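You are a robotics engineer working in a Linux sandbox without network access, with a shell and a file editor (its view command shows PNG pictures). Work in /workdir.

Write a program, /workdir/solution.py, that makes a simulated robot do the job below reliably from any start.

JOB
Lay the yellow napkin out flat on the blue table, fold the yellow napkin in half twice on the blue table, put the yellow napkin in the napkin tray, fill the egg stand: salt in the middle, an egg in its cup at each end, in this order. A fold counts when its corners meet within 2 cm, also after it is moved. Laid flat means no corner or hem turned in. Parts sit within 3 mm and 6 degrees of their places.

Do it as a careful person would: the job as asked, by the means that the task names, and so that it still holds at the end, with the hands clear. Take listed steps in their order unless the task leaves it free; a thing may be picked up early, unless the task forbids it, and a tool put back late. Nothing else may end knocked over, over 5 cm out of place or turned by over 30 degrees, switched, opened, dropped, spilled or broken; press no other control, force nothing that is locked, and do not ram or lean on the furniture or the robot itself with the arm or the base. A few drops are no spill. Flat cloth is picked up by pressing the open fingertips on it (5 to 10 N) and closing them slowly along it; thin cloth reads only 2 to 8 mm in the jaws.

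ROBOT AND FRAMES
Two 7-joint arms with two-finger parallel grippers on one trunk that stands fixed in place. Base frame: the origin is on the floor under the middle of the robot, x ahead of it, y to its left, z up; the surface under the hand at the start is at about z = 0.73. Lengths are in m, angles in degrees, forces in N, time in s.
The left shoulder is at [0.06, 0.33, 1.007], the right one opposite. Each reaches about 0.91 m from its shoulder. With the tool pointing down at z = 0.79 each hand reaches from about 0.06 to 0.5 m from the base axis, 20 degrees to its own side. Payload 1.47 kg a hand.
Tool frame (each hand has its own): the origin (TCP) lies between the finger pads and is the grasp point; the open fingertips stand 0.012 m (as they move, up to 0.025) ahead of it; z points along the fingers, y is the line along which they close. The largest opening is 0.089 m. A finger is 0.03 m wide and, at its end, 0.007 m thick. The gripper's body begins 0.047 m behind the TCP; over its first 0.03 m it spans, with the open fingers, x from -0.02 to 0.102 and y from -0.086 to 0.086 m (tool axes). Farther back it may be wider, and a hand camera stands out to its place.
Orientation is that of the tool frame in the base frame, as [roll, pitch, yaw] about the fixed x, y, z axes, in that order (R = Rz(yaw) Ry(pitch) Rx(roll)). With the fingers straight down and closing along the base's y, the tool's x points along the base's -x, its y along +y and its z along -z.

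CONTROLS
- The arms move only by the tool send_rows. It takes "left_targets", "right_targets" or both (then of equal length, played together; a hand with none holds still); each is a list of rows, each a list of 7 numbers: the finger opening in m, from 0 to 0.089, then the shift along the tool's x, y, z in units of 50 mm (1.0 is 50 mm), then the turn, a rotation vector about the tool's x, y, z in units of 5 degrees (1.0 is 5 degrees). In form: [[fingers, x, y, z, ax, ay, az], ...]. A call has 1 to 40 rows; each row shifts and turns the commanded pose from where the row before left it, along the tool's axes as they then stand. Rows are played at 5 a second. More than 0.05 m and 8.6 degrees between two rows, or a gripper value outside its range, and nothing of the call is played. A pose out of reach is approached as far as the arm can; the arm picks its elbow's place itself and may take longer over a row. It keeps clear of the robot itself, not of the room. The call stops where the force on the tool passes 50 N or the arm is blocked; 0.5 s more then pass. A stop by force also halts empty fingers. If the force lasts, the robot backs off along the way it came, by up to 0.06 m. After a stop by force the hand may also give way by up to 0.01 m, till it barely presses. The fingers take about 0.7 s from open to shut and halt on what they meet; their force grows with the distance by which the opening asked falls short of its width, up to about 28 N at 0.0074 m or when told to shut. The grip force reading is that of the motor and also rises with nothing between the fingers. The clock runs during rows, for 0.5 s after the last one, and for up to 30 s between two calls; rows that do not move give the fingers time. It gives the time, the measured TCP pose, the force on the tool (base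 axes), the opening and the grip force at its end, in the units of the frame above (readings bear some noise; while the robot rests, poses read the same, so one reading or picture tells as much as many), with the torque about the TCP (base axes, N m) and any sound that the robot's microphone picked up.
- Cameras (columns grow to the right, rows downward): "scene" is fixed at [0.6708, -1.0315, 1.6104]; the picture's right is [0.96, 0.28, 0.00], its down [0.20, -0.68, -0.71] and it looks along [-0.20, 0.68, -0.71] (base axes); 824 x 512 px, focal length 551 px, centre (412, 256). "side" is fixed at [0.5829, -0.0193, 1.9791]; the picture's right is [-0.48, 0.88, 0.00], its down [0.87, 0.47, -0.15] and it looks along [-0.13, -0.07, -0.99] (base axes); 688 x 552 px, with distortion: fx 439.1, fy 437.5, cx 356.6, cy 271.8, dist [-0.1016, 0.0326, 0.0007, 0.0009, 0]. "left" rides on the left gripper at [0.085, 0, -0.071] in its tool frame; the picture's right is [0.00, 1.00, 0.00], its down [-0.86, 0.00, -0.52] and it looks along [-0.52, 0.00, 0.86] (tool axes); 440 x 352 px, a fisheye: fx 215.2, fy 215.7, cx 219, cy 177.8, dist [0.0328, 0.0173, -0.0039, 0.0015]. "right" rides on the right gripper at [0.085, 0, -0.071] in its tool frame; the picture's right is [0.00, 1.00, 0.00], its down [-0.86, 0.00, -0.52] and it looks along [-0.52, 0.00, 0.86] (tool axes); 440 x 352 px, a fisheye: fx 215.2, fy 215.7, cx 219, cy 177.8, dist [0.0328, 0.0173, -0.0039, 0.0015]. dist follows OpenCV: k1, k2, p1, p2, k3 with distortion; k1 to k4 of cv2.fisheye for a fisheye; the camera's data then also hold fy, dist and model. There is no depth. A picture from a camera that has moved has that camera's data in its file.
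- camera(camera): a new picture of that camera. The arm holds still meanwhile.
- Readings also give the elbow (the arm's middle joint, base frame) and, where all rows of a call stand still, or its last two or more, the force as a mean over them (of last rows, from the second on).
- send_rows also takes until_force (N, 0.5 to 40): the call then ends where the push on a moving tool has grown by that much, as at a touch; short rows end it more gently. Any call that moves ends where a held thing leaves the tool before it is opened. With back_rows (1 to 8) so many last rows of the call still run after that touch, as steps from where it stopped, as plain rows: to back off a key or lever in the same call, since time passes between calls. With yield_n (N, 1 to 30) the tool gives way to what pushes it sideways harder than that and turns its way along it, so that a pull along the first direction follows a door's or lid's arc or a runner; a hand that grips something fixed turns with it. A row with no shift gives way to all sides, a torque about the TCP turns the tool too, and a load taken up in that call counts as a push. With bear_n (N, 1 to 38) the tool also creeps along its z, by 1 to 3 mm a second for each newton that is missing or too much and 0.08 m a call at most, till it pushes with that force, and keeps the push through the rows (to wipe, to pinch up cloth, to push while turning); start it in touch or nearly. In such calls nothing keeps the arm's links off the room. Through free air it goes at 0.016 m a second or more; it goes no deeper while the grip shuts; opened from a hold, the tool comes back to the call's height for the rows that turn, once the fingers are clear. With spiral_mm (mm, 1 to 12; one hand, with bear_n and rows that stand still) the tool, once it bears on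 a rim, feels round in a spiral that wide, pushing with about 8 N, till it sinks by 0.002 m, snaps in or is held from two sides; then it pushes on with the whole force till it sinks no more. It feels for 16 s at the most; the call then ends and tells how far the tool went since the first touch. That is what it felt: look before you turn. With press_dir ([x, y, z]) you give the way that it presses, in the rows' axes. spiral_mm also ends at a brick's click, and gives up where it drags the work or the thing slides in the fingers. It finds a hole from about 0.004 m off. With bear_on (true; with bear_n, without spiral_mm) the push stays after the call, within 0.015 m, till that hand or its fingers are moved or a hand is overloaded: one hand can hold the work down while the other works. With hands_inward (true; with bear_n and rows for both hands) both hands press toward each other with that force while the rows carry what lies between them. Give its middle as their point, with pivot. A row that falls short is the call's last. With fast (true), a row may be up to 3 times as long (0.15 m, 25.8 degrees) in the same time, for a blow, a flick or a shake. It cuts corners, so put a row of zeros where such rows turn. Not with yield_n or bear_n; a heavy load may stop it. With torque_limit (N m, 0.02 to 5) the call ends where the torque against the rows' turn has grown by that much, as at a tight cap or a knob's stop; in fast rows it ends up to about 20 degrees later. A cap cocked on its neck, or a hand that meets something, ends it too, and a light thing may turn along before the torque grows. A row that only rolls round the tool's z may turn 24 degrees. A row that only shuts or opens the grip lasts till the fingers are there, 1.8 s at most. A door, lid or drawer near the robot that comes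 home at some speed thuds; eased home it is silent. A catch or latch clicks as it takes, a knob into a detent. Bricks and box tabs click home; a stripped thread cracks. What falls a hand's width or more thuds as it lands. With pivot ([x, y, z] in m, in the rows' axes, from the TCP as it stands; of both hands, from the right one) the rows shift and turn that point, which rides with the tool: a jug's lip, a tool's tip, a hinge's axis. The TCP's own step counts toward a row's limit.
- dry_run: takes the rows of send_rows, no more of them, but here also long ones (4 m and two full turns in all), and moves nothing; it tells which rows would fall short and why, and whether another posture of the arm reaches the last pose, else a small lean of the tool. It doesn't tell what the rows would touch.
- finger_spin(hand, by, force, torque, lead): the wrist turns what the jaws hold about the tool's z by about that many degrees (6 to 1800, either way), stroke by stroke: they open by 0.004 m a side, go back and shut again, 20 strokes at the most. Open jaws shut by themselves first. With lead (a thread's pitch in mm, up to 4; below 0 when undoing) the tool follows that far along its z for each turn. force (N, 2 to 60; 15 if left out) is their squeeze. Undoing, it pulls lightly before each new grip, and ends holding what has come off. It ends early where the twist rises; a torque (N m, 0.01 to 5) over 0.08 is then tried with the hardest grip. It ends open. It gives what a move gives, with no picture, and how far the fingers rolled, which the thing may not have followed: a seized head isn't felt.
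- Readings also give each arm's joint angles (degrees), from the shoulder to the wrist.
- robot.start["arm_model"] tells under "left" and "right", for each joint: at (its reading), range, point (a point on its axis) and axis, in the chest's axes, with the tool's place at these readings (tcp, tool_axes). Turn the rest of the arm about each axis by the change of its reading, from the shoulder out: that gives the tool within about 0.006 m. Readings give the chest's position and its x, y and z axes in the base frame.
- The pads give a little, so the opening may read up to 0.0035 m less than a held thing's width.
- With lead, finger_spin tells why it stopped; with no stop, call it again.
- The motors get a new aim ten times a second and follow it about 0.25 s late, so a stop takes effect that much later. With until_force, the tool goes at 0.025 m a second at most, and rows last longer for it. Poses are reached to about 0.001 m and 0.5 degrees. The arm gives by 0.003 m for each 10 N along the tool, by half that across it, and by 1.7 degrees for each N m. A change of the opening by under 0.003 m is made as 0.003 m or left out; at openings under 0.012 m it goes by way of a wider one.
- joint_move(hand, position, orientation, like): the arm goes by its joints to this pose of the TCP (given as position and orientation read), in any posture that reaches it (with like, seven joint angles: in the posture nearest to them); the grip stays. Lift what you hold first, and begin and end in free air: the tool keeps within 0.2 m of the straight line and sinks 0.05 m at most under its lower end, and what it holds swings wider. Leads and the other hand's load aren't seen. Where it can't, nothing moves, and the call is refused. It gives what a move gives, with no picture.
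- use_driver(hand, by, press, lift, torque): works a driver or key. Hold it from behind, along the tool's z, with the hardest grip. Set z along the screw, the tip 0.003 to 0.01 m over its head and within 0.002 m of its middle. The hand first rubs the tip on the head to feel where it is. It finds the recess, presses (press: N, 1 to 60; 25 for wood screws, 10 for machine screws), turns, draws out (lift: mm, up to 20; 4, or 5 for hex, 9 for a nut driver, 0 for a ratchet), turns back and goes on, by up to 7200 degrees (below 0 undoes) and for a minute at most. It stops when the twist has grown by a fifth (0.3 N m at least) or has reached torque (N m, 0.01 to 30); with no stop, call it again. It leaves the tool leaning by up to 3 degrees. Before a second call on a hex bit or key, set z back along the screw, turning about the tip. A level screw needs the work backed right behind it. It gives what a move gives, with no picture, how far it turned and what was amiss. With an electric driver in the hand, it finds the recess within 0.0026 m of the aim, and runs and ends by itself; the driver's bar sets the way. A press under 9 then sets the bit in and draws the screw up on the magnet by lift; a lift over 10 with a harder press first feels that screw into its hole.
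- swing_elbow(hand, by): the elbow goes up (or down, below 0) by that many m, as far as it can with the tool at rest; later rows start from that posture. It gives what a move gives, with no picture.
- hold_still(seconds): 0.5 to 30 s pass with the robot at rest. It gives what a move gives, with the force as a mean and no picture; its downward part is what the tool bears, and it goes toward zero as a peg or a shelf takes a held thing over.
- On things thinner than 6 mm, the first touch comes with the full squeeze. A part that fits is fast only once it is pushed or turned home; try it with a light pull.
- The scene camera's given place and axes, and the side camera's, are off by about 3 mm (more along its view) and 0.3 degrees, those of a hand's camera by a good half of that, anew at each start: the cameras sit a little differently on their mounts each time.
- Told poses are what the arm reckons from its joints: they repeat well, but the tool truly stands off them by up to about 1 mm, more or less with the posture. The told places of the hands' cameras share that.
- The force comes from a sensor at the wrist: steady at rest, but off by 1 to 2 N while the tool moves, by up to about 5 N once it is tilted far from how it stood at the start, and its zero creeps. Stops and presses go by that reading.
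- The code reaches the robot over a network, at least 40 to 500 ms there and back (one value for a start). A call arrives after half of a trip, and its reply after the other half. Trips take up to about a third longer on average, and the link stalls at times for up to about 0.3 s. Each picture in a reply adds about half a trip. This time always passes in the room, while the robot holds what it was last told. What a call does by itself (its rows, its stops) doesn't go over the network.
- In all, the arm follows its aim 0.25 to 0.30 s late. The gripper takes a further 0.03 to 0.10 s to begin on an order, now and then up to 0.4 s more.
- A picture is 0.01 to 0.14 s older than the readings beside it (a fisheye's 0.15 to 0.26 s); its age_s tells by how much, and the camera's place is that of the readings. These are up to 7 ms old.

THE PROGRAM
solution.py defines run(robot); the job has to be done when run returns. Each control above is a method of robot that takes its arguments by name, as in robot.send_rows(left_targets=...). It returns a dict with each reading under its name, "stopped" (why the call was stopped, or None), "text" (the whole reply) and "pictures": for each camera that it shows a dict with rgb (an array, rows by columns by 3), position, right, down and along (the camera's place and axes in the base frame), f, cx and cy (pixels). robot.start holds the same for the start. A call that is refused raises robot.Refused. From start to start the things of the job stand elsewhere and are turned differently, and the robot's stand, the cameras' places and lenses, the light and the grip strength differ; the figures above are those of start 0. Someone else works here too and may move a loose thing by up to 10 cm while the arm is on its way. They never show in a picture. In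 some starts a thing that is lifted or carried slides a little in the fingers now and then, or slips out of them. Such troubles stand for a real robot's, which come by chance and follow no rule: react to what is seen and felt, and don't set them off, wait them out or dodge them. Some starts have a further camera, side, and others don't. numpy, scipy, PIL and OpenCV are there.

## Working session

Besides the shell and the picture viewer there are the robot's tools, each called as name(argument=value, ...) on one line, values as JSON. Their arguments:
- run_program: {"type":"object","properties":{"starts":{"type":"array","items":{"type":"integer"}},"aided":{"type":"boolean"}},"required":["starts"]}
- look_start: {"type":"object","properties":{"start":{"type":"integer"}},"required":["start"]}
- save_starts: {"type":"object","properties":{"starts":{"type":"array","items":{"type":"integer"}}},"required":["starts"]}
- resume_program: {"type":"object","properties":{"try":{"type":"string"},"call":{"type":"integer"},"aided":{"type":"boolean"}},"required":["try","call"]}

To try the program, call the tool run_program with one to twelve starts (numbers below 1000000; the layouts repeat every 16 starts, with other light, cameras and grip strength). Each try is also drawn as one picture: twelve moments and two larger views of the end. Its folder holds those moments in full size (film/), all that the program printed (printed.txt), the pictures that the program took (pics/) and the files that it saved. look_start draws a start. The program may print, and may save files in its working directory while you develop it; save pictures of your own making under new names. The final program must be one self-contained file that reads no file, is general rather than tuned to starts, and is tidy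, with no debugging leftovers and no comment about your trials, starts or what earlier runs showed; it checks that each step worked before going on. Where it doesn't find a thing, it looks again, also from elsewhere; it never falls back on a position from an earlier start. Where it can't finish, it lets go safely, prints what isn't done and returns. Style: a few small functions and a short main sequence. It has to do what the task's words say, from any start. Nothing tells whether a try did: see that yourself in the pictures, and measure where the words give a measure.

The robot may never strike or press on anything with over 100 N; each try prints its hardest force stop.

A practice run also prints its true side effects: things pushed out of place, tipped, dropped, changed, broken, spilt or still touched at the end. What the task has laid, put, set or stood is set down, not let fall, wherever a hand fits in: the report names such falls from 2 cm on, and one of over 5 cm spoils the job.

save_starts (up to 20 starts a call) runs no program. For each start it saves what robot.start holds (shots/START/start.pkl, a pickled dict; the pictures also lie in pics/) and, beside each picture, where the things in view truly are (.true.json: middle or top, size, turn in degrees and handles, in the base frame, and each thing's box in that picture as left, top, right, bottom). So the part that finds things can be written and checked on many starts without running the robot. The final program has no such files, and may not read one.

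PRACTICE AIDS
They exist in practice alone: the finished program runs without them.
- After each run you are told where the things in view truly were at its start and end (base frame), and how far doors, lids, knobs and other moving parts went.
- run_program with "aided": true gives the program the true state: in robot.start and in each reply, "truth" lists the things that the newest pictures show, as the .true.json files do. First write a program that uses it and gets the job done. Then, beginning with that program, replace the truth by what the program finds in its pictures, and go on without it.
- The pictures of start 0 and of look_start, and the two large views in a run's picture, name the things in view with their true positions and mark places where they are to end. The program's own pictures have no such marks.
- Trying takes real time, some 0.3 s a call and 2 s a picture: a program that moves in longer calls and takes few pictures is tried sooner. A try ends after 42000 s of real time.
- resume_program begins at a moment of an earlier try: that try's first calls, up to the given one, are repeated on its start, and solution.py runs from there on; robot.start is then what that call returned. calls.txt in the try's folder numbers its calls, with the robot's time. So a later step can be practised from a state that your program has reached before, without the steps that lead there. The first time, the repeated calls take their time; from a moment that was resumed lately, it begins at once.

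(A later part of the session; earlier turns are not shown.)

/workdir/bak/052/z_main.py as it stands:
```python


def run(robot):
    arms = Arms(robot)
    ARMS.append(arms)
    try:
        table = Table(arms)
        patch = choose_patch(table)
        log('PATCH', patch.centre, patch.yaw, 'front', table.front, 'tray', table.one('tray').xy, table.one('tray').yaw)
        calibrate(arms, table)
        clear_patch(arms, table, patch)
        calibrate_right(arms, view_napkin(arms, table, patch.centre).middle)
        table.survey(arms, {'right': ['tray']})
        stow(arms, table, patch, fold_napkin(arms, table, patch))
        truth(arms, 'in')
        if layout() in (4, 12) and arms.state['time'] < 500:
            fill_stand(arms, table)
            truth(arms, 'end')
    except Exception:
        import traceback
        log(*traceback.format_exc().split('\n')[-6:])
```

```bash
cd /workdir && cat src/g_cloth.py src/z_main.py
```

```text
# ---------------------------------------------------------------- handling cloth

HELD = 0.0011           # the jaws read more than this with cloth between them
MARGIN = 0.008          # from the cloth's edge to the finger that starts outside it
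HEM_BITE = 0.026
# Ways to let go: the opening, then the hand's distances from the end and its heights as it leaves.
STROKE = 0.03, (-0.013, 0.003), (-0.05, 0.003), (-0.05, 0.04), (-0.05, 0.11)
LOOSEN = 0.045, (-0.019, 0.004), (-0.019, 0.012), (-0.019, 0.04), (-0.019, 0.11)
LEANS = Rotation.from_euler('YX', sorted(itertools.product(range(-25, 46, 5), (0, -4, 4, -8, 8)),
                                         key=lambda lean: abs(lean[0]) + 4 * abs(lean[1])), degrees=True).as_matrix()


def tips_at(xy, height, axes, opening):
    """The pose that puts the fingertips over this place, with the hand's lowest point so high above the table."""
    p = at(xy, 0) - TIPS * axes[:, 2]
    return p + UP * (TABLE + height - hand_points(p, axes, opening)[:, 2].min()), axes, opening


class Grip:
    """A pinch across the cloth's edge: one finger starts just outside it, the other stands a bite inside."""

    def __init__(self, hand, site, yaw, bite):
        self.hand, self.site, self.yaw, self.bite = hand, site, yaw, bite
        self.opening, self.start, self.xy = bite + MARGIN, site.xy + site.inward * (bite - MARGIN) / 2, site.xy + site.inward * bite
        self.beyond, choices = self.xy + 0.3 * self.opening * site.inward, down(yaw) @ LEANS
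        reached = np.all([in_reach(hand, at(xy, TABLE) - TIPS * choices[..., 2], choices) for xy in (self.start, self.beyond)], 0)
        self.axes, self.reached = choices[reached.argmax()], reached.any()

    def pose(self, xy, height, opening):
        """The hand over this place; of leaning fingers, the low corners count."""
        return tips_at(xy - self.axes[:2, 0] * np.clip(-0.03 * self.axes[2, 0], -0.01, 0.01), height, self.axes, opening)

    def open(self, height):
        return self.pose(self.start, height, self.opening)

    def shut(self, height):
        return self.pose(self.xy, height, 0.0)

    def lifted(self):
        return self.pose(self.beyond, 0.025, 0.0)

    def cost(self, table):
        room, outer = table.leeway(hand_points(*self.open(0))), self.site.xy - MARGIN * self.site.inward
        if not self.reached or room < 0.002 or outer[0] < table.front + 0.006:
            return np.inf
        return 4 * abs(self.axes[2, 1]) + 0.6 * abs(self.axes[2, 0]) + 60 * max(0, 0.009 - room)


def grips_at(table, hand, site, bite):
    """The ways in which this hand can pinch at a site, each with its cost."""
    yaws = SIDE[hand] * ((SIDE[hand] * (bearing(site.inward) + 90) + 5) % 180 - 5 + np.array([0, 180]))
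    grips = [Grip(hand, site, yaw, bite) for yaw in yaws if abs(yaw) < 335 and wrist_allows(hand, site.xy, yaw)]
    return [(cost, grip) for cost, grip in ((grip.cost(table), grip) for grip in grips) if cost < np.inf]


class Bar:
    """One or two grips that move as a whole; facing along its yaw, the left hand is on the left."""

    def __init__(self, grips, yaw=None):
        self.grips, self.hands = grips, [g.hand for g in grips]
        self.middle, self.span = np.mean([g.xy for g in grips], 0), np.linalg.norm(grips[0].xy - grips[-1].xy)
        self.yaw = (bearing(grips[0].xy - grips[1].xy) + 90) % 360 - 180 if yaw is None else yaw

    def each(self, pose):
        return {g.hand: pose(g) for g in self.grips}

    def pose(self, middle, height, yaw, opening=0.0):
        """The hands with the bar's middle over this place."""
        def pose(g):
            xy = middle + turn(UP, yaw - self.yaw)[:2, :2] @ unit(g.xy - self.middle) * self.span / 2
            return tips_at(xy, height, reaching(g.hand, at(xy, TABLE + TIPS + height), g.yaw + yaw - self.yaw), opening)
        return self.each(pose)

    def is_roomy(self):
        """Whether the two hands and the cameras that lie between them keep apart."""
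        cameras = sum(max(0, SIDE[g.hand] * heading(g.yaw - self.yaw)[1]) for g in self.grips)
        return abs(self.yaw) < 115 and self.span > 0.12 + max(0.05 * cameras, 0.03 * cameras + 0.085 * ramp(abs(self.yaw), 40, 80))

    def can_turn(self, yaw, xy):
        return all(-8 < SIDE[g.hand] * (g.yaw + yaw - self.yaw) < 335 and wrist_allows(g.hand, xy, g.yaw + yaw - self.yaw) for g in self.grips)

    def laying(self, end, yaw, way, path, release, floor=0.0):
        """Poses that lead along this way to the end and let go there."""
        opening, *leaving = release
        return [self.pose(end - back * way, floor + height, yaw, width)
                for steps, width in (((*path, (0, 0.005)), 0.0), (leaving, opening)) for back, height in steps]

    def can(self, arms, table, legs):
        """Whether the hands reach the cloth and then these poses, clear of each other and of the things."""
        above, on = (self.each(lambda g: g.open(height)) for height in (0.12, 0))
        return all(is_clear(table, leg) for leg in (on, *legs)) and arms.can(above, on, self.each(Grip.lifted), *legs[:-3])


def is_clear(table, poses):
    """Whether hands in these poses are clear of the things and of each other."""
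    bodies = [hand_points(*pose) for pose in poses.values()]
    return table.leeway(np.concatenate(bodies)) > 0.002 and (len(bodies) == 1 or spatial.distance.cdist(*bodies).min() > 0.012)


def holding(arms, hands):
    return [h for h in hands if arms.width(h) > HELD]


def let_go(arms, hands):
    arms.move({'rows': 2, **{h: (None, None, 0.035) for h in hands}}, {'step': 0.02, **{h: (arms.position(h) + UP * 0.04,) for h in hands}},
              {h: (at(arms.position(h), max(CLEAR, arms.position(h)[2] + 0.04)),) for h in hands})


def approach(arms, patch, bar):
    """Brings the bar's hands over their sites, and the other hand out of the way. Gives whether they got there."""
    make_room(arms, patch, bar)
    return not arms.travel(bar.each(lambda g: g.open(0.12)))


def make_room(arms, patch, bar):
    for hand in set(HANDS) - set(bar.hands):
        arms.travel({hand: (at(arms.position(hand), max(arms.position(hand)[2] + 0.03, CLEAR)), None, OPEN)}, {hand: aside(hand, patch.centre)})


def bear_down(arms, poses, force):
    """Lowers the hands to poses on the table and presses; False, with the hands raised, if they meet something on the way."""
    def lifted(height):
        return {h: (p + UP * height, *rest) for h, (p, *rest) in poses.items()}
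    if not arms.move(lifted(0.03)):
        arms.move(lifted(0.004), step=0.005, until_force=8)
    if max(np.linalg.norm(arms.position(h) - pose[0]) for h, pose in poses.items()) > 0.013:
        log('BLOCKED', [arms.position(h) - pose[0] for h, pose in poses.items()])
        arms.move(lifted(0.12))
        return False
    arms.move({'rows': 5, **{h: () for h in poses}}, bear_n=force)
    return True


def pinch(arms, bar, force=10):
    """Presses on the cloth, gathers it between the fingers and lifts it a little. Gives the grips that failed, and then lets go."""
    if not bear_down(arms, bar.each(lambda g: g.open(0)), force):
        return bar.grips
    closing = bar.each(lambda g: (arms.position(g.hand) + at(g.xy - g.start, 0), None, 0.0))
    arms.move({'rows': round(bar.grips[0].opening / 0.005), **closing}, bear_n=force)
    widths = np.array([arms.width(h) for h in bar.hands])
    arms.move(bar.each(lambda g: g.lifted()[:1]), step=0.012)
    log('pinch', [(g.hand[0], np.round(g.xy, 3).tolist(), round(g.yaw), np.round(g.axes[2, :2], 2).tolist()) for g in bar.grips], widths, np.array([arms.width(h) for h in bar.hands]))
    failed = [g for g in bar.grips if not HELD < arms.width(g.hand) < 0.02]
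    if failed:
        arms.move(bar.each(lambda g: g.shut(0.012)[:2]), step=0.015)
        arms.move({**bar.each(lambda g: g.open(0.012)), 'rows': 4}, {**bar.each(lambda g: g.open(0.04)), 'step': 0.02}, bar.each(lambda g: g.open(0.12)))
    return failed


def lifting(bar, over, goal, yaw, hang):
    """Poses that raise the napkin over this place and take it, turning, to the goal."""
    stages = (0.7 * bar.middle + 0.3 * over, 0.4, 0), (0.3 * bar.middle + 0.4 * over + 0.3 * goal, 0.8, 0.25), ((over + goal) / 2, 1, 0.6), (goal, 1, 1)
    return [bar.pose(xy, share * (hang + 0.01), bar.yaw + part * (yaw - bar.yaw)) for xy, share, part in stages]


def stretch(arms, bar, middle, height, yaw, span):
    """Draws the hands apart to this span, or till the cloth between them is taut."""
    if span > bar.span + 0.006:
        bar.span = span
        arms.move(bar.pose(middle, height, yaw), step=0.005, until_force=2)
        tips = [arms.position(h) + TIPS * arms.axes(h)[:, 2] for h in HANDS]
        bar.span = min(span, np.linalg.norm(tips[0] - tips[1]) - 0.005 * bool(arms.state['stopped']))
    log('stretched', bar.span, [arms.width(h) for h in HANDS])


def lay(arms, legs):
    *path, end, opened, stroked, raised, clear = legs
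    arms.move(*path, {**end, 'step': 0.015}, {'rows': 1}, step=0.035)
    log('tips', np.array([arms.position(h) + TIPS * arms.axes(h)[:, 2] for h in end]), [arms.width(h) for h in end])
    log('forces', *(arms.state[h + '_force'] for h in end), *(arms.state[h + '_torque'] for h in end), *(arms.position(h) - end[h][0] for h in end))
    arms.move({**opened, 'rows': 2}, {'rows': 1})
    log('opened', *(arms.position(h) - opened[h][0] for h in end), *(arms.state[h + '_force'] for h in end))
    LAST_TEXT[:] = [arms.state['text']]
    arms.move({**stroked, 'step': 0.01}, {**raised, 'step': 0.02}, clear)


# ---------------------------------------------------------------- laying the napkin out

def spreading(table, patch, bar, whole, toward):
    """How far the napkin hangs from this bar, where the bar starts to lay it in the patch, and its poses from there.

    It is laid toward the robot, or else away from it, so that its free end is drawn over the table's front edge.
    """
    hang = np.hypot(CLOTH, 0 if whole else CLOTH - 2 * INSET - bar.span) - bar.grips[0].bite
    side = sum(SIDE[g.hand] * g.site.corner for g in bar.grips) * max(0, 0.12 - bar.span / 2) * (bar.span > 0)
    if toward:
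        way, end = -patch.away, patch.point(0.025 - CLOTH / 2, 0)
        path = (hang + 0.04, hang + 0.01), (hang - 0.04, hang - 0.04), (0.04, 0.03)
    else:
        way, end = patch.away, patch.point(min(hang + 0.01 - CLOTH / 2, 0.76 - patch.centre[0]), side)
        back = min(hang + 0.08, end[0] - table.front + 0.04)
        path = (back, hang + 0.01), (back - 0.02, hang - 0.08), (0.04, 0.03)
    trails_inward = cloth_ahead(bar) * (way @ patch.away) < 0
    return hang, end - path[0][0] * way, bar.laying(end, patch.yaw, way, path, LOOSEN if trails_inward else STROKE)


def cloth_ahead(bar):
    """1 if the cloth lies ahead of the bar's grips, -1 if it lies behind them."""
    return np.mean([g.site.inward for g in bar.grips], 0) @ heading(bar.yaw)


def bars(table, patch, outline, avoid, chance):
    """Ways to take hold of the napkin: (how much it promises to open it, the bar, whether that holds a whole hem)."""
    sites, bite = outline.sites(), 0.04 if outline.spread < 0.35 else 0.032 if outline.spread < 0.75 else HEM_BITE
    luck = [chance() - 1.5 * sum(np.linalg.norm(s.xy - xy) < 0.02 for xy in avoid)
            - 0.4 * ramp((s.xy - patch.centre) @ patch.away, 0.06, 0.14) * (1 - s.corner) for s in sites]
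    options = {h: [grips_at(table, h, site, bite) for site in sites] for h in HANDS}
    for i, j in itertools.combinations(range(len(sites)), 2):
        if 0.12 < np.linalg.norm(sites[i].xy - sites[j].xy) < 0.35:
            worth, whole = outline.worth(sites[i], sites[j])
            for left, right in ((i, j), (j, i)):
                for (cost, a), (more, b) in itertools.product(options['left'][left], options['right'][right]):
                    bar = Bar([a, b])
                    if bar.is_roomy() and bar.can_turn(patch.yaw, patch.centre):
                        yield worth + luck[i] + luck[j] - cost - more - abs(bar.yaw) / 200 - 0.2 * whole * cloth_ahead(bar), bar, whole
    for hand, (i, site) in itertools.product(HANDS, enumerate(sites)):
        for cost, grip in options[hand][i]:
            yield 0.8 * site.corner + 0.3 * site.tip + luck[i] - cost - 0.5, Bar([grip], patch.yaw), False


def choose_bar(arms, table, patch, outline, choices, may_come_back):
    """The best of these bars that the arms can work, whether it holds a whole hem, and whether to lay toward the robot."""
    budget = {1: 8, 2: 24}
    for merit, bar, whole in sorted(choices, key=lambda choice: -choice[0]):
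        toward = may_come_back and whole and cloth_ahead(bar) > 0.5
        if budget[len(bar.grips)] and is_clear(table, bar.each(lambda g: g.open(0))):
            budget[len(bar.grips)] -= 1
            hang, start, legs = spreading(table, patch, bar, whole, toward)
            if bar.can(arms, table, lifting(bar, outline.middle, start, patch.yaw, hang) + legs):
                log('BAR', merit, 'whole' if whole else '', 'toward' if toward else '', round(bar.yaw), bar.span, [round(float(g.site.corner), 2) for g in bar.grips], 'facing', cloth_ahead(bar), budget)
                mark(outline, bar)
                return bar, whole, toward
    raise Failed('there is no room to take hold of the napkin')


def spread(arms, table, patch, outline, bar, whole=False, toward=False, force=10):
    """Lifts the napkin, draws it taut and lays it down. Gives the grips that failed to take hold."""
    failed = pinch(arms, bar, force) if approach(arms, patch, bar) else bar.grips
    if failed:
        return failed
    hang, start, _ = spreading(table, patch, bar, whole, toward)
    arms.move(*lifting(bar, outline.middle, start, patch.yaw, hang), step=0.04)
    if len(holding(arms, bar.hands)) == 2:
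        stretch(arms, bar, start, hang + 0.01, patch.yaw, CLOTH - 2 * INSET if whole else min(bar.span + 0.2, CLOTH - 0.012))
    lay_down(arms, table, patch, bar, whole, toward)
    return []


def lay_down(arms, table, patch, bar, whole, toward):
    """Lays the napkin in the patch with those of the bar's hands that still hold it."""
    held = [g for g in bar.grips if g.hand in holding(arms, bar.hands)]
    if not held:
        return let_go(arms, bar.hands)
    if len(held) < len(bar.grips):
        log('LOST ONE')
        bar, whole, toward = Bar(held, bar.yaw), False, False
        make_room(arms, patch, bar)
    lay(arms, spreading(table, patch, bar, whole, toward)[2])


def smooth(arms, table, patch, outline, corner):
    """Strokes a turned-in corner outward with one finger while the other holds the cloth."""
    site = Site(0, corner, unit(outline.middle - corner), 1.0, 1.0)
    for cost, grip in sorted((pair for h in HANDS for pair in grips_at(table, h, site, 0.06)), key=lambda pair: pair[0]):
        shut, opened, above = ({grip.hand: pose} for pose in (grip.shut(0), grip.open(0), grip.shut(0.12)))
        if is_clear(table, shut) and arms.can(above, shut, opened):
            make_room(arms, patch, Bar([grip], patch.yaw))
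            truth(arms, 'rough')
            if not arms.travel(above) and bear_down(arms, shut, 4):
                arms.move({grip.hand: (arms.position(grip.hand) + at(grip.start - grip.xy, 0), None, grip.opening), 'rows': 9}, bear_n=4)
                arms.move({grip.hand: grip.open(0.03), 'step': 0.015}, {grip.hand: grip.open(0.12)})
            truth(arms, 'smooth')
            return


def lay_flat(arms, table, patch, outline):
    """Spreads the napkin again and again till it lies flat; gives its outline."""
    avoid, toward, rng = [], False, np.random.default_rng(0)
    for attempt in range(10):
        if outline.is_flat(0.02) and outline.spread > 0.96 and outline.blunt.max() > 0.007:
            log('SMOOTH', outline.corners, outline.blunt)
            for corner in outline.corners[outline.blunt > 0.007]:
                smooth(arms, table, patch, outline, corner)
            outline = view_napkin(arms, table, patch.centre)
        if outline.is_flat(0.002 * max(1, attempt - 2)):
            return outline
        choices = bars(table, patch, outline, avoid, lambda: rng.uniform(0, 0.2))
        bar, whole, toward = choose_bar(arms, table, patch, outline, choices, not toward)
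        failed = spread(arms, table, patch, outline, bar, whole, toward)
        avoid, toward = (avoid + [g.site.xy for g in failed], False) if failed else ([], toward)
        outline = view_napkin(arms, table, patch.centre)
    raise Failed('the napkin does not lie flat')


# ---------------------------------------------------------------- the job

def withdraw(arms):
    """Sets down whatever the hands still hold, where they are, and raises them."""
    for hand in [h for h in HANDS if arms.width(h) - arms.grip[h] > HELD]:
        arms.move({hand: (at(arms.position(hand), TABLE + TIPS + 0.01),)}, step=0.005, until_force=3)
        arms.move({hand: (None, None, arms.width(hand) + 0.015), 'rows': 4})
    arms.move({'step': 0.02, **{h: (at(arms.position(h), max(arms.position(h)[2], 0.95)),) for h in HANDS}})


def do_napkin(arms, table):
    patch = choose_patch(table)
    log('PATCH', patch.centre, patch.yaw, 'front', table.front, 'tray', table.one('tray').xy, table.one('tray').yaw)
    clear_patch(arms, table, patch)
    calibrate_right(arms, view_napkin(arms, table, patch.centre).middle)
    table.survey(arms, {'right': ['tray']})
    stow(arms, table, patch, fold_napkin(arms, table, patch))


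def run(robot):
    arms = Arms(robot)
    ARMS.append(arms)  # debug
    try:
        table = Table(arms)
        calibrate(arms, table)
    except (Failed, robot.Refused) as error:
        print(f'Nothing is done: {error}')
        return
    for name, step in (('napkin', do_napkin), ('egg stand', fill_stand)):
        try:
            step(arms, table)
        except (Failed, robot.Refused) as error:
            print(f'The {name} is not done: {error}')
        except Exception:  # debug
            import traceback  # debug
            log(*traceback.format_exc().split('\n')[-6:])
        truth(arms, 'end')
        withdraw(arms)
```

```bash
cd /workdir && cat src/f_napkin.py src/y_debug.py
```

```text
# ---------------------------------------------------------------- reading the napkin

STRIPE = 0.025
STRIPE_MARGINS = (0.017, 0.042)         # between the outer stripes and their hems
INSET = 0.015                           # from a corner to the middle of the fingers
TIP_DEPTH = 0.0043                      # how much of a corner's tip is averaged to place it

# A place to pinch: its index on the rim, how surely it is a corner of the cloth, and how far it stands out.
Site = collections.namedtuple('Site', 'index xy inward corner tip')


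def normal(v):
    return np.array([-v[1], v[0]])


def meeting(p, u, q, v):
    """Where the line through p along u meets the line through q along v."""
    return p + u * cross(q - p, v) / cross(u, v)


def quadrangle(rim):
    """The corners of the four lines that fit a rim best, counterclockwise."""
    rough = cv2.boxPoints(cv2.minAreaRect(rim.astype(np.float32))).astype(float)
    rough = rough[::1 if cross(rough[1] - rough[0], rough[2] - rough[1]) > 0 else -1]
    lines = []
    for a, b in zip(rough, np.roll(rough, -1, 0)):
        along, inward = unit(b - a), normal(unit(b - a))
        s, d = ((rim - (a + b) / 2) @ np.c_[along, inward]).T
        side = (np.abs(s) < 0.36 * np.linalg.norm(b - a)) & (d < d.mean())
        slope, depth = stats.siegelslopes(d[side][::3], s[side][::3]) if side.sum() > 9 else (0, 0)
        lines.append(((a + b) / 2 + depth * inward, along + np.clip(slope, -0.8, 0.8) * inward))
    return np.array([meeting(*last, *line) for last, line in zip(lines[-1:] + lines, lines)])


class Outline:
    """The napkin as seen from above: its rim and the quadrangle that fits it, counterclockwise, and its white stripes."""

    def __init__(self, view, mask):
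        self.view, self.rim = view, trace(view, mask)
        self.middle, self.corners = view.xy[mask].mean(0), quadrangle(self.rim)
        self.sides = np.linalg.norm(np.roll(self.corners, -1, 0) - self.corners, axis=1)
        self.blunt = spatial.distance.cdist(self.corners, self.rim).min(1)
        self.spread = cv2.contourArea(self.rim.astype(np.float32)) / CLOTH ** 2
        self.white = (view.yellow < 0.66 * np.percentile(view.yellow[mask], 70)).astype(np.float32)
        back, ahead = self.rim - np.roll(self.rim, 14, 0), np.roll(self.rim, -14, 0) - self.rim
        self.bend = np.degrees(np.arctan2(cross(back, ahead), (back * ahead).sum(1)))
        self.tips = np.flatnonzero((self.bend == ndimage.maximum_filter1d(self.bend, 25, mode='wrap')) & (self.bend > 33))

    def nearest(self, xy):
        return self.rim[np.linalg.norm(self.rim - xy, axis=1).argmin()]

    def walk(self, i, way):
        return self.rim[(i + way * np.arange(400)) % len(self.rim)]

    def stripe_beside(self, points, inward):
        """How well a stripe runs along these points at one of the margins that it keeps from a hem."""
        near = np.linspace(0.002, 0.006, 3)
        margins = np.add.outer(STRIPE_MARGINS, (-0.002, 0, 0.002)).reshape(-1, 1, 1, 1)
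        inner, outer = (self.view.sample(self.white, points + (margins + offsets[:, None, None]) * inward).mean((1, 2))
                        for offsets in (np.r_[near, STRIPE - near], np.r_[-near, STRIPE + near]))
        return (inner - outer).max()

    def corner(self, i):
        """How surely a tip is a corner of the cloth: square, with a stripe along one of its hems."""
        ahead, back = self.walk(i, 1), self.walk(i, -1)
        flanks = unit(ahead[40] - ahead[8]), unit(back[40] - back[8])
        if abs(flanks[0] @ flanks[1]) > 0.32:
            return 0.0
        apex = meeting(ahead[8], flanks[0], back[8], flanks[1])
        match = max(self.stripe_beside(apex + np.outer(np.arange(0.008, 0.06, 0.003), a), b) for a, b in (flanks, flanks[::-1]))
        return ramp(match, 0.45, 0.7) * ramp(np.linalg.norm(apex - self.rim[i]), 0.016, 0.007)

    def hem(self, i, j):
        """How surely the rim from i to j is one hem: straight, with the stripes beside it or square to it."""
        count, chord = (j - i) % len(self.rim), self.rim[j] - self.rim[i]
        straight = ramp(np.linalg.norm(chord) * 1000 / max(count, 1), 0.88, 0.96)
        if not straight or not 80 < count < 370:
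            return 0.0
        points, inward = self.walk(i, 1)[6:count - 6:4], normal(unit(chord))
        band = self.view.sample(self.white, points + np.arange(0.005, 0.05, 0.004)[:, None, None] * inward)
        square = band.mean(0).var() / (band.var() + 0.02)
        return straight * max(0.15, ramp(self.stripe_beside(points, inward), 0.25, 0.6), 0.8 * ramp(square, 0.4, 0.7))

    def sites(self):
        sites, step = [], round(INSET * 1000)
        for i in self.tips:
            ahead, back, corner, tip = self.walk(i, 1), self.walk(i, -1), self.corner(i), ramp(self.bend[i], 30, 100)
            sites += [Site(i, flank[step], way * normal(unit(flank[42] - flank[6])), corner, 0.6 * tip) for way, flank in ((1, ahead), (-1, back))]
            if self.bend[i] > 55:
                sites.append(Site(i, ahead[0], unit(ahead[25] + back[25] - 2 * ahead[0]), corner, tip))
        for i in range(0, len(self.rim), 18):
            if np.abs(np.roll(self.bend, 16 - i)[:33]).max() < 33:
                sites.append(Site(i, self.rim[i], normal(unit(self.walk(i, 1)[14] - self.walk(i, -1)[14])), 0.0, 0.0))
        return sites

    def worth(self, a, b):
        """How much holding these two sites promises to open the napkin, and whether they end one whole hem."""
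        a, b = (a, b) if (b.index - a.index) % len(self.rim) < len(self.rim) / 2 else (b, a)
        chord, hem = self.rim[b.index] - self.rim[a.index], self.hem(a.index, b.index)
        length, across = np.linalg.norm(chord), ramp(min(s.inward @ normal(unit(chord)) for s in (a, b)), 0.5, 0.9)
        whole = hem * across * ramp(length, CLOTH - 0.03, CLOTH - 0.012) * (length < CLOTH + 0.015) * ramp(min(a.tip, b.tip), 0.2, 0.4)
        doubled = hem * min(a.corner, b.corner) * (length < CLOTH - 0.03)
        ends = sum(0.8 * s.corner + 0.3 * s.tip for s in (a, b)) * (1 - 0.7 * doubled)
        return ends + min(length, 0.33) / 0.3 + (1.5 * hem + 2 * whole) * (0.7 + 0.3 * across), whole > 0.3

    def facing(self, way):
        """The corners, counterclockwise, beginning with the side that faces this way."""
        return np.roll(self.corners, -np.argmax(cross(way, np.roll(self.corners, -1, 0) - self.corners) / self.sides), 0)

    def is_flat(self, slack=0.0):
        return self.spread > 0.95 - 3 * slack and self.sides.min() > CLOTH - 0.016 - slack and self.blunt.max() < 0.009 + slack

    def misfit(self, folds):
        """How far the rim is from the rectangle that so many true folds leave."""
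        excess = np.sort(self.sides) - CLOTH / np.repeat([1 + (folds > 0), 1 + (folds > 1)], 2) - 0.003
        return max(excess.max(), -0.6 * excess.min(), self.blunt.max(), 0.1 * (0.97 - self.spread * 2 ** folds))


def aside(hand, xy):
    return at((0.38, xy[1] + SIDE[hand] * 0.3), 1.06), down(270 * SIDE[hand]), OPEN


def view_napkin(arms, table, xy, z=TABLE):
    """Looks from above, and again from elsewhere while the napkin is not wholly in view."""
    others = [table.spot(0.2, 0.5), table.spot(0.2, 0.25), table.spot(0.2, 0.75)]
    for attempt in range(5):
        xy = np.clip(xy, table.spot(0.1, 0.8), table.spot(0.26, 0.25))
        arms.settle({'right': eye(xy, 0.42, -270), 'left': aside('left', (0, min(xy[1], table.left - 0.4)))})
        view = Overhead(arms.picture('right'), xy, 0.32, z)
        mask = napkin_mask(view, table.things) & (view.xy[..., 0] > table.front - 0.03)
        if mask.sum() < 3000:
            xy = others[attempt % 3]
            continue
        outline = Outline(view, mask)
        note(arms, outline)
        if np.abs(outline.rim[:, 1] - xy[1]).max() < 0.22 or np.abs(outline.middle[1] - xy[1]) < 0.03:
            return outline
        xy = outline.middle
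    raise Failed('the napkin is not in view')


def calibrate_right(arms, xy):
    """Finds how the right camera sits on its mount: its error turns with the hand, the napkin does not."""
    views = []
    for yaw, half in ((-90, 0.1), (-270, 0.085)):
        p = at(np.clip(xy, (0.4, -0.4), (0.52, -0.1)) + 0.085 * heading(yaw), 1.06)
        arms.travel({'right': (p, down(yaw), OPEN)})
        views.append(Overhead(arms.picture('right'), xy, half).yellow)
    match = ndimage.zoom(cv2.matchTemplate(*views, cv2.TM_CCOEFF_NORMED), 121 / 31, order=3)
    shift = (np.array(np.unravel_index(match.argmax(), match.shape)) - 60) / 4000
    if match.max() > 0.8:
        arms.lens_offset['right'] += down(-270).T @ at(shift, 0) / 2
    log('lens right', arms.lens_offset['right'] * 1000, match.max())


def near_corner(arms, table, hand, expected, way):
    """The napkin's corner beside this hand, at the end from which this way leads; None if it is not near the place."""
    view = Overhead(arms.picture(hand), expected, 0.11)
    inward, steps = -SIDE[hand] * normal(way), np.arange(-0.05, 0.08, 0.001)
    cloth = view.sample(napkin_mask(view, table.things).astype(np.float32), expected + steps[:, None, None] * way + steps[:, None] * inward) > 0.5
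    if cloth.any():
        weights = cloth * np.exp(-np.add.outer(steps, steps) / TIP_DEPTH)
        tip = np.array([weights.sum(1), weights.sum(0)]) @ steps / weights.sum() - TIP_DEPTH
        return expected + tip[0] * way + tip[1] * inward if np.abs(tip).max() < 0.04 else None


def is_unmoved(arms, hand, outline, xy):
    """Whether this hand's camera shows the napkin's rim near this place where the outline has it."""
    view = Overhead(arms.picture(hand), xy, 0.09)
    drawn, near = view.covered(outline.rim), np.linalg.norm(view.xy - xy, axis=-1) < 0.045
    seen = napkin_mask(view) & near
    overlap = (drawn & seen).sum() / (drawn & near | seen).sum()
    log('unmoved', overlap)
    return overlap > 0.6

# ---- debugging
ARMS = []
NOTES = [0]
RNG = []
LAST = []
LAST_TEXT = []


def log(*items):
    def short(v):
        if isinstance(v, (float, np.floating)):
            return f'{v:.3f}'
        if isinstance(v, np.ndarray):
            return str(np.round(v, 4).tolist())
        if isinstance(v, dict) and 'own_corners' in v:
            return f"own={v['own_corners']} top={v['top_z']} open={v['lies_open']}"
        return v.split('; the commanded')[0][:200] if isinstance(v, str) else str(v)
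    with open('log.txt', 'a') as f:
        f.write(f"{ARMS[0].state['time']:6.1f} " + ' '.join(short(v) for v in items) + '\n')


def napkin(arms, fresh=False):
    if fresh:
        arms.state.update(arms.robot.camera(camera='scene'))
    t = arms.state.get('truth') or []
    found = [o for o in (t['things'] if isinstance(t, dict) else t) if o['name'] == 'yellow napkin']
    return found[0] if found else None


SCENES = [(.67, -1.03), (.76, -1.04), (.48, .76), (.62, .54), (.76, .59), (.15, -.87), (.75, -.92), (.71, .47), (.5, 1.14), (.01, .42), (.7, .74), (.63, 1.24), (.72, -.97), (.72, -.93), (.61, .96), (.76, .96)]


def layout():
    return int(np.linalg.norm(np.array(SCENES) - ARMS[0].robot.start['pictures']['scene']['position'][:2], axis=1).argmin())


def inspect(arms, o):
    if not 0.2 < o.spread < 0.35:
        return
    corner = o.facing(-heading(0))[0]
    p = at(corner + 0.085 * heading(180), 0.81)
    arms.travel({'left': (at(p, 0.95), down(180), OPEN), 'right': aside('right', o.middle)}, {'left': (p, down(180), OPEN)})
    NOTES[0] += 1
    pic = arms.picture('left')
    view = Overhead(pic, corner + (0.02, -0.02), 0.06, TABLE + 0.005, 0.00025)
    im = np.ascontiguousarray(cv2.remap(pic['rgb'], view.uv, None, cv2.INTER_CUBIC)[::-1, ::-1, ::-1])
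    c = truth(arms, 'close')
    for q in c:
        q = (view.lens + (q - view.lens) * (view.z - view.lens[2]) / (q[2] - view.lens[2]))[:2]
        cv2.circle(im, tuple(int(round(x)) for x in (np.array(im.shape[1::-1]) - 1 - (q - view.origin)[::-1] / view.cell)), 3, (0, 255, 0), -1)
    cv2.putText(im, str(round(1000 * spatial.distance.pdist(c).max())), (5, 470), 0, 1, (0, 0, 0), 2)
    cv2.imwrite(f'close_{NOTES[0]:02d}.png', im)
    arms.travel({'left': (at(p, 0.95),)}, {'left': aside('left', o.middle)})


def truth(arms, tag):
    n = napkin(arms, True)
    if n:
        c = np.array(n['own_corners'])
        log('TRUTH', tag, 'apart', round(1000 * spatial.distance.pdist(c).max()), n)
        return c


def in_tray(arms, yaw, seen=None):
    n = napkin(arms, True)
    t = arms.state.get('truth') or []
    t = [o for o in (t['things'] if isinstance(t, dict) else t) if o['name'] in ('tray', 'napkin tray')]
    if n and t:
        c, xy, a = np.array(n['own_corners']), np.array(t[0].get('centre', t[0].get('top')))[:2], t[0].get('turn', t[0].get('yaw', 0))
        d = yaw + 45 - (yaw - a) % 90
        q = np.c_[(c[:, :2] - xy) @ heading(d + np.array([-45, 45])) + 0.1165, c[:, 2] - 0.736]
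        log('WALLS', round(1000 * spatial.distance.pdist(c).max()), np.round(q * 1000).astype(int).tolist(), 'top', n['top_z'], 'tray', xy, a, None if seen is None else (seen.xy - xy) * 1000)


def shot(arms, hand, tag):
    NOTES[0] += 1
    im = cv2.resize(arms.picture(hand)['rgb'][20:290, 70:370, ::-1], None, fx=2, fy=2, interpolation=cv2.INTER_CUBIC)
    cv2.imwrite(f'shot_{NOTES[0]:02d}_{tag}.png', im)


def mark(o, bar):
    name, im, px = LAST
    for g in bar.grips:
        cv2.arrowedLine(im, px(g.start - g.site.inward * g.opening / 2), px(g.start + g.site.inward * g.opening / 2), (0, 0, 255) if g.hand == 'right' else (255, 0, 0), 3, tipLength=.3)
    cv2.imwrite(name, im)


def peek(arms, hands, tag):
    NOTES[0] += 1
    crops = [arms.picture(h)['rgb'][140:290, 145:295, ::-1] for h in hands]
    im = cv2.resize(np.hstack(crops + [np.zeros_like(crops[0])] * (2 - len(crops))), None, fx=2, fy=2, interpolation=cv2.INTER_CUBIC)
    cv2.putText(im, f"{arms.state['time']:.0f} {tag} {[round(arms.width(h) * 1000, 1) for h in hands]}", (5, 290), 0, .8, (0, 255, 0), 2)
    cv2.imwrite(f'peek_{NOTES[0]:02d}_{tag}.png', im)


def note(arms, o):
    pic = o.view.pic
    view = Overhead(pic, o.view.xy.mean((0, 1)), 0.26)
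    im = np.ascontiguousarray(cv2.remap(pic['rgb'], view.uv, None, cv2.INTER_CUBIC)[::-1, ::-1, ::-1])
    px = lambda p: tuple(int(round(x)) for x in (np.array(im.shape[1::-1]) - 1 - (np.asarray(p[:2]) - view.origin)[::-1] / view.cell))
    for i in o.tips:
        if o.corner(i) > 0:
            cv2.putText(im, f'{o.corner(i):.1f}', px(o.rim[i]), 0, .7, (255, 255, 255), 2)
    n = napkin(arms, True)
    for p in n['own_corners'] if n else []:
        cv2.drawMarker(im, px(p), (0, 255, 0), 0, 12, 2)
    cv2.putText(im, f"t={arms.state['time']:.0f} a={o.spread:.2f}", (5, 510), 0, 1, (0, 0, 0), 2)
    NOTES[0] += 1
    cv2.imwrite(f'nap_{NOTES[0]:02d}.png', im)
    LAST[:] = f'nap_{NOTES[0]:02d}.png', im, px
    log('view', NOTES[0], o.spread, np.round(o.sides, 3), np.round(o.blunt * 1000), n)
    log('quad', o.corners)
    log('joints', *(np.round(arms.state[h + '_joint angles']).astype(int) for h in HANDS))


def note_things(arms, view, found, merit):
    pic = [p for p in arms.state['pictures'].values()][-1]
    im = np.ascontiguousarray(cv2.remap(pic['rgb'], view.uv, None, cv2.INTER_CUBIC)[..., ::-1])
    names = {'cup': 'egg cup', 'egg': 'boiled egg', 'salt': 'salt shaker', 'holder': 'pulp egg holder', 'stand': 'egg stand', 'tray': 'tray'}
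    NOTES[0] += 1
    for t in found:
        cv2.polylines(im, [np.round((view.silhouette(t.body()) - view.origin) / view.cell * 8).astype(np.int32)[:, ::-1]], True, (0, 0, 255), 1, cv2.LINE_AA, 3)
        T = arms.state.get('truth') or []
        T = [o.get('centre', o.get('top')) for o in (T['things'] if isinstance(T, dict) else T) if o['name'] == names[t.kind]]
        error = min((t.xy - c[:2] for c in T), key=np.linalg.norm) * 1000 if T else None
        log('seen', NOTES[0], t.kind, t.xy, t.foot, 'lying' if t.lying else '', round(t.yaw), merit, 'err', None if error is None else np.round(error, 1))
    cv2.imwrite(f'thing_{NOTES[0]:02d}.png', im[::-1, ::-1])


def seated(arms):
    T = arms.state.get('truth') or []
    T = T['things'] if isinstance(T, dict) else T
    stand = [o['centre'] for o in T if o['name'] == 'egg stand']
    if not stand:
        return 'no stand in truth'
    rel = lambda o: np.round((np.array(o['centre']) - stand[0]) * 1000).astype(int).tolist()[:2]
    return ' '.join(f"{o['name'].split()[-1]}{rel(o)}z{o['foot_top_z'][0]}t{o['tilt']}".replace(' ', '') for o in T
                    if o['name'] in ('egg cup', 'boiled egg', 'salt shaker') and abs(rel(o)[0]) < 40)


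NUDGED = []


def deeper(arms, table, yaw):
    import types
    in_tray(arms, yaw)
    for stage in range(2):
        goal, yaw = NUDGED
        nudge(arms, table, types.SimpleNamespace(corners=goal[None]), yaw, goal - 0.008 * 2 ** 0.5 * heading(yaw), 0, 0.006)
        in_tray(arms, yaw)
    view_napkin(arms, table, table.one('tray').xy, TABLE + 0.01)
```

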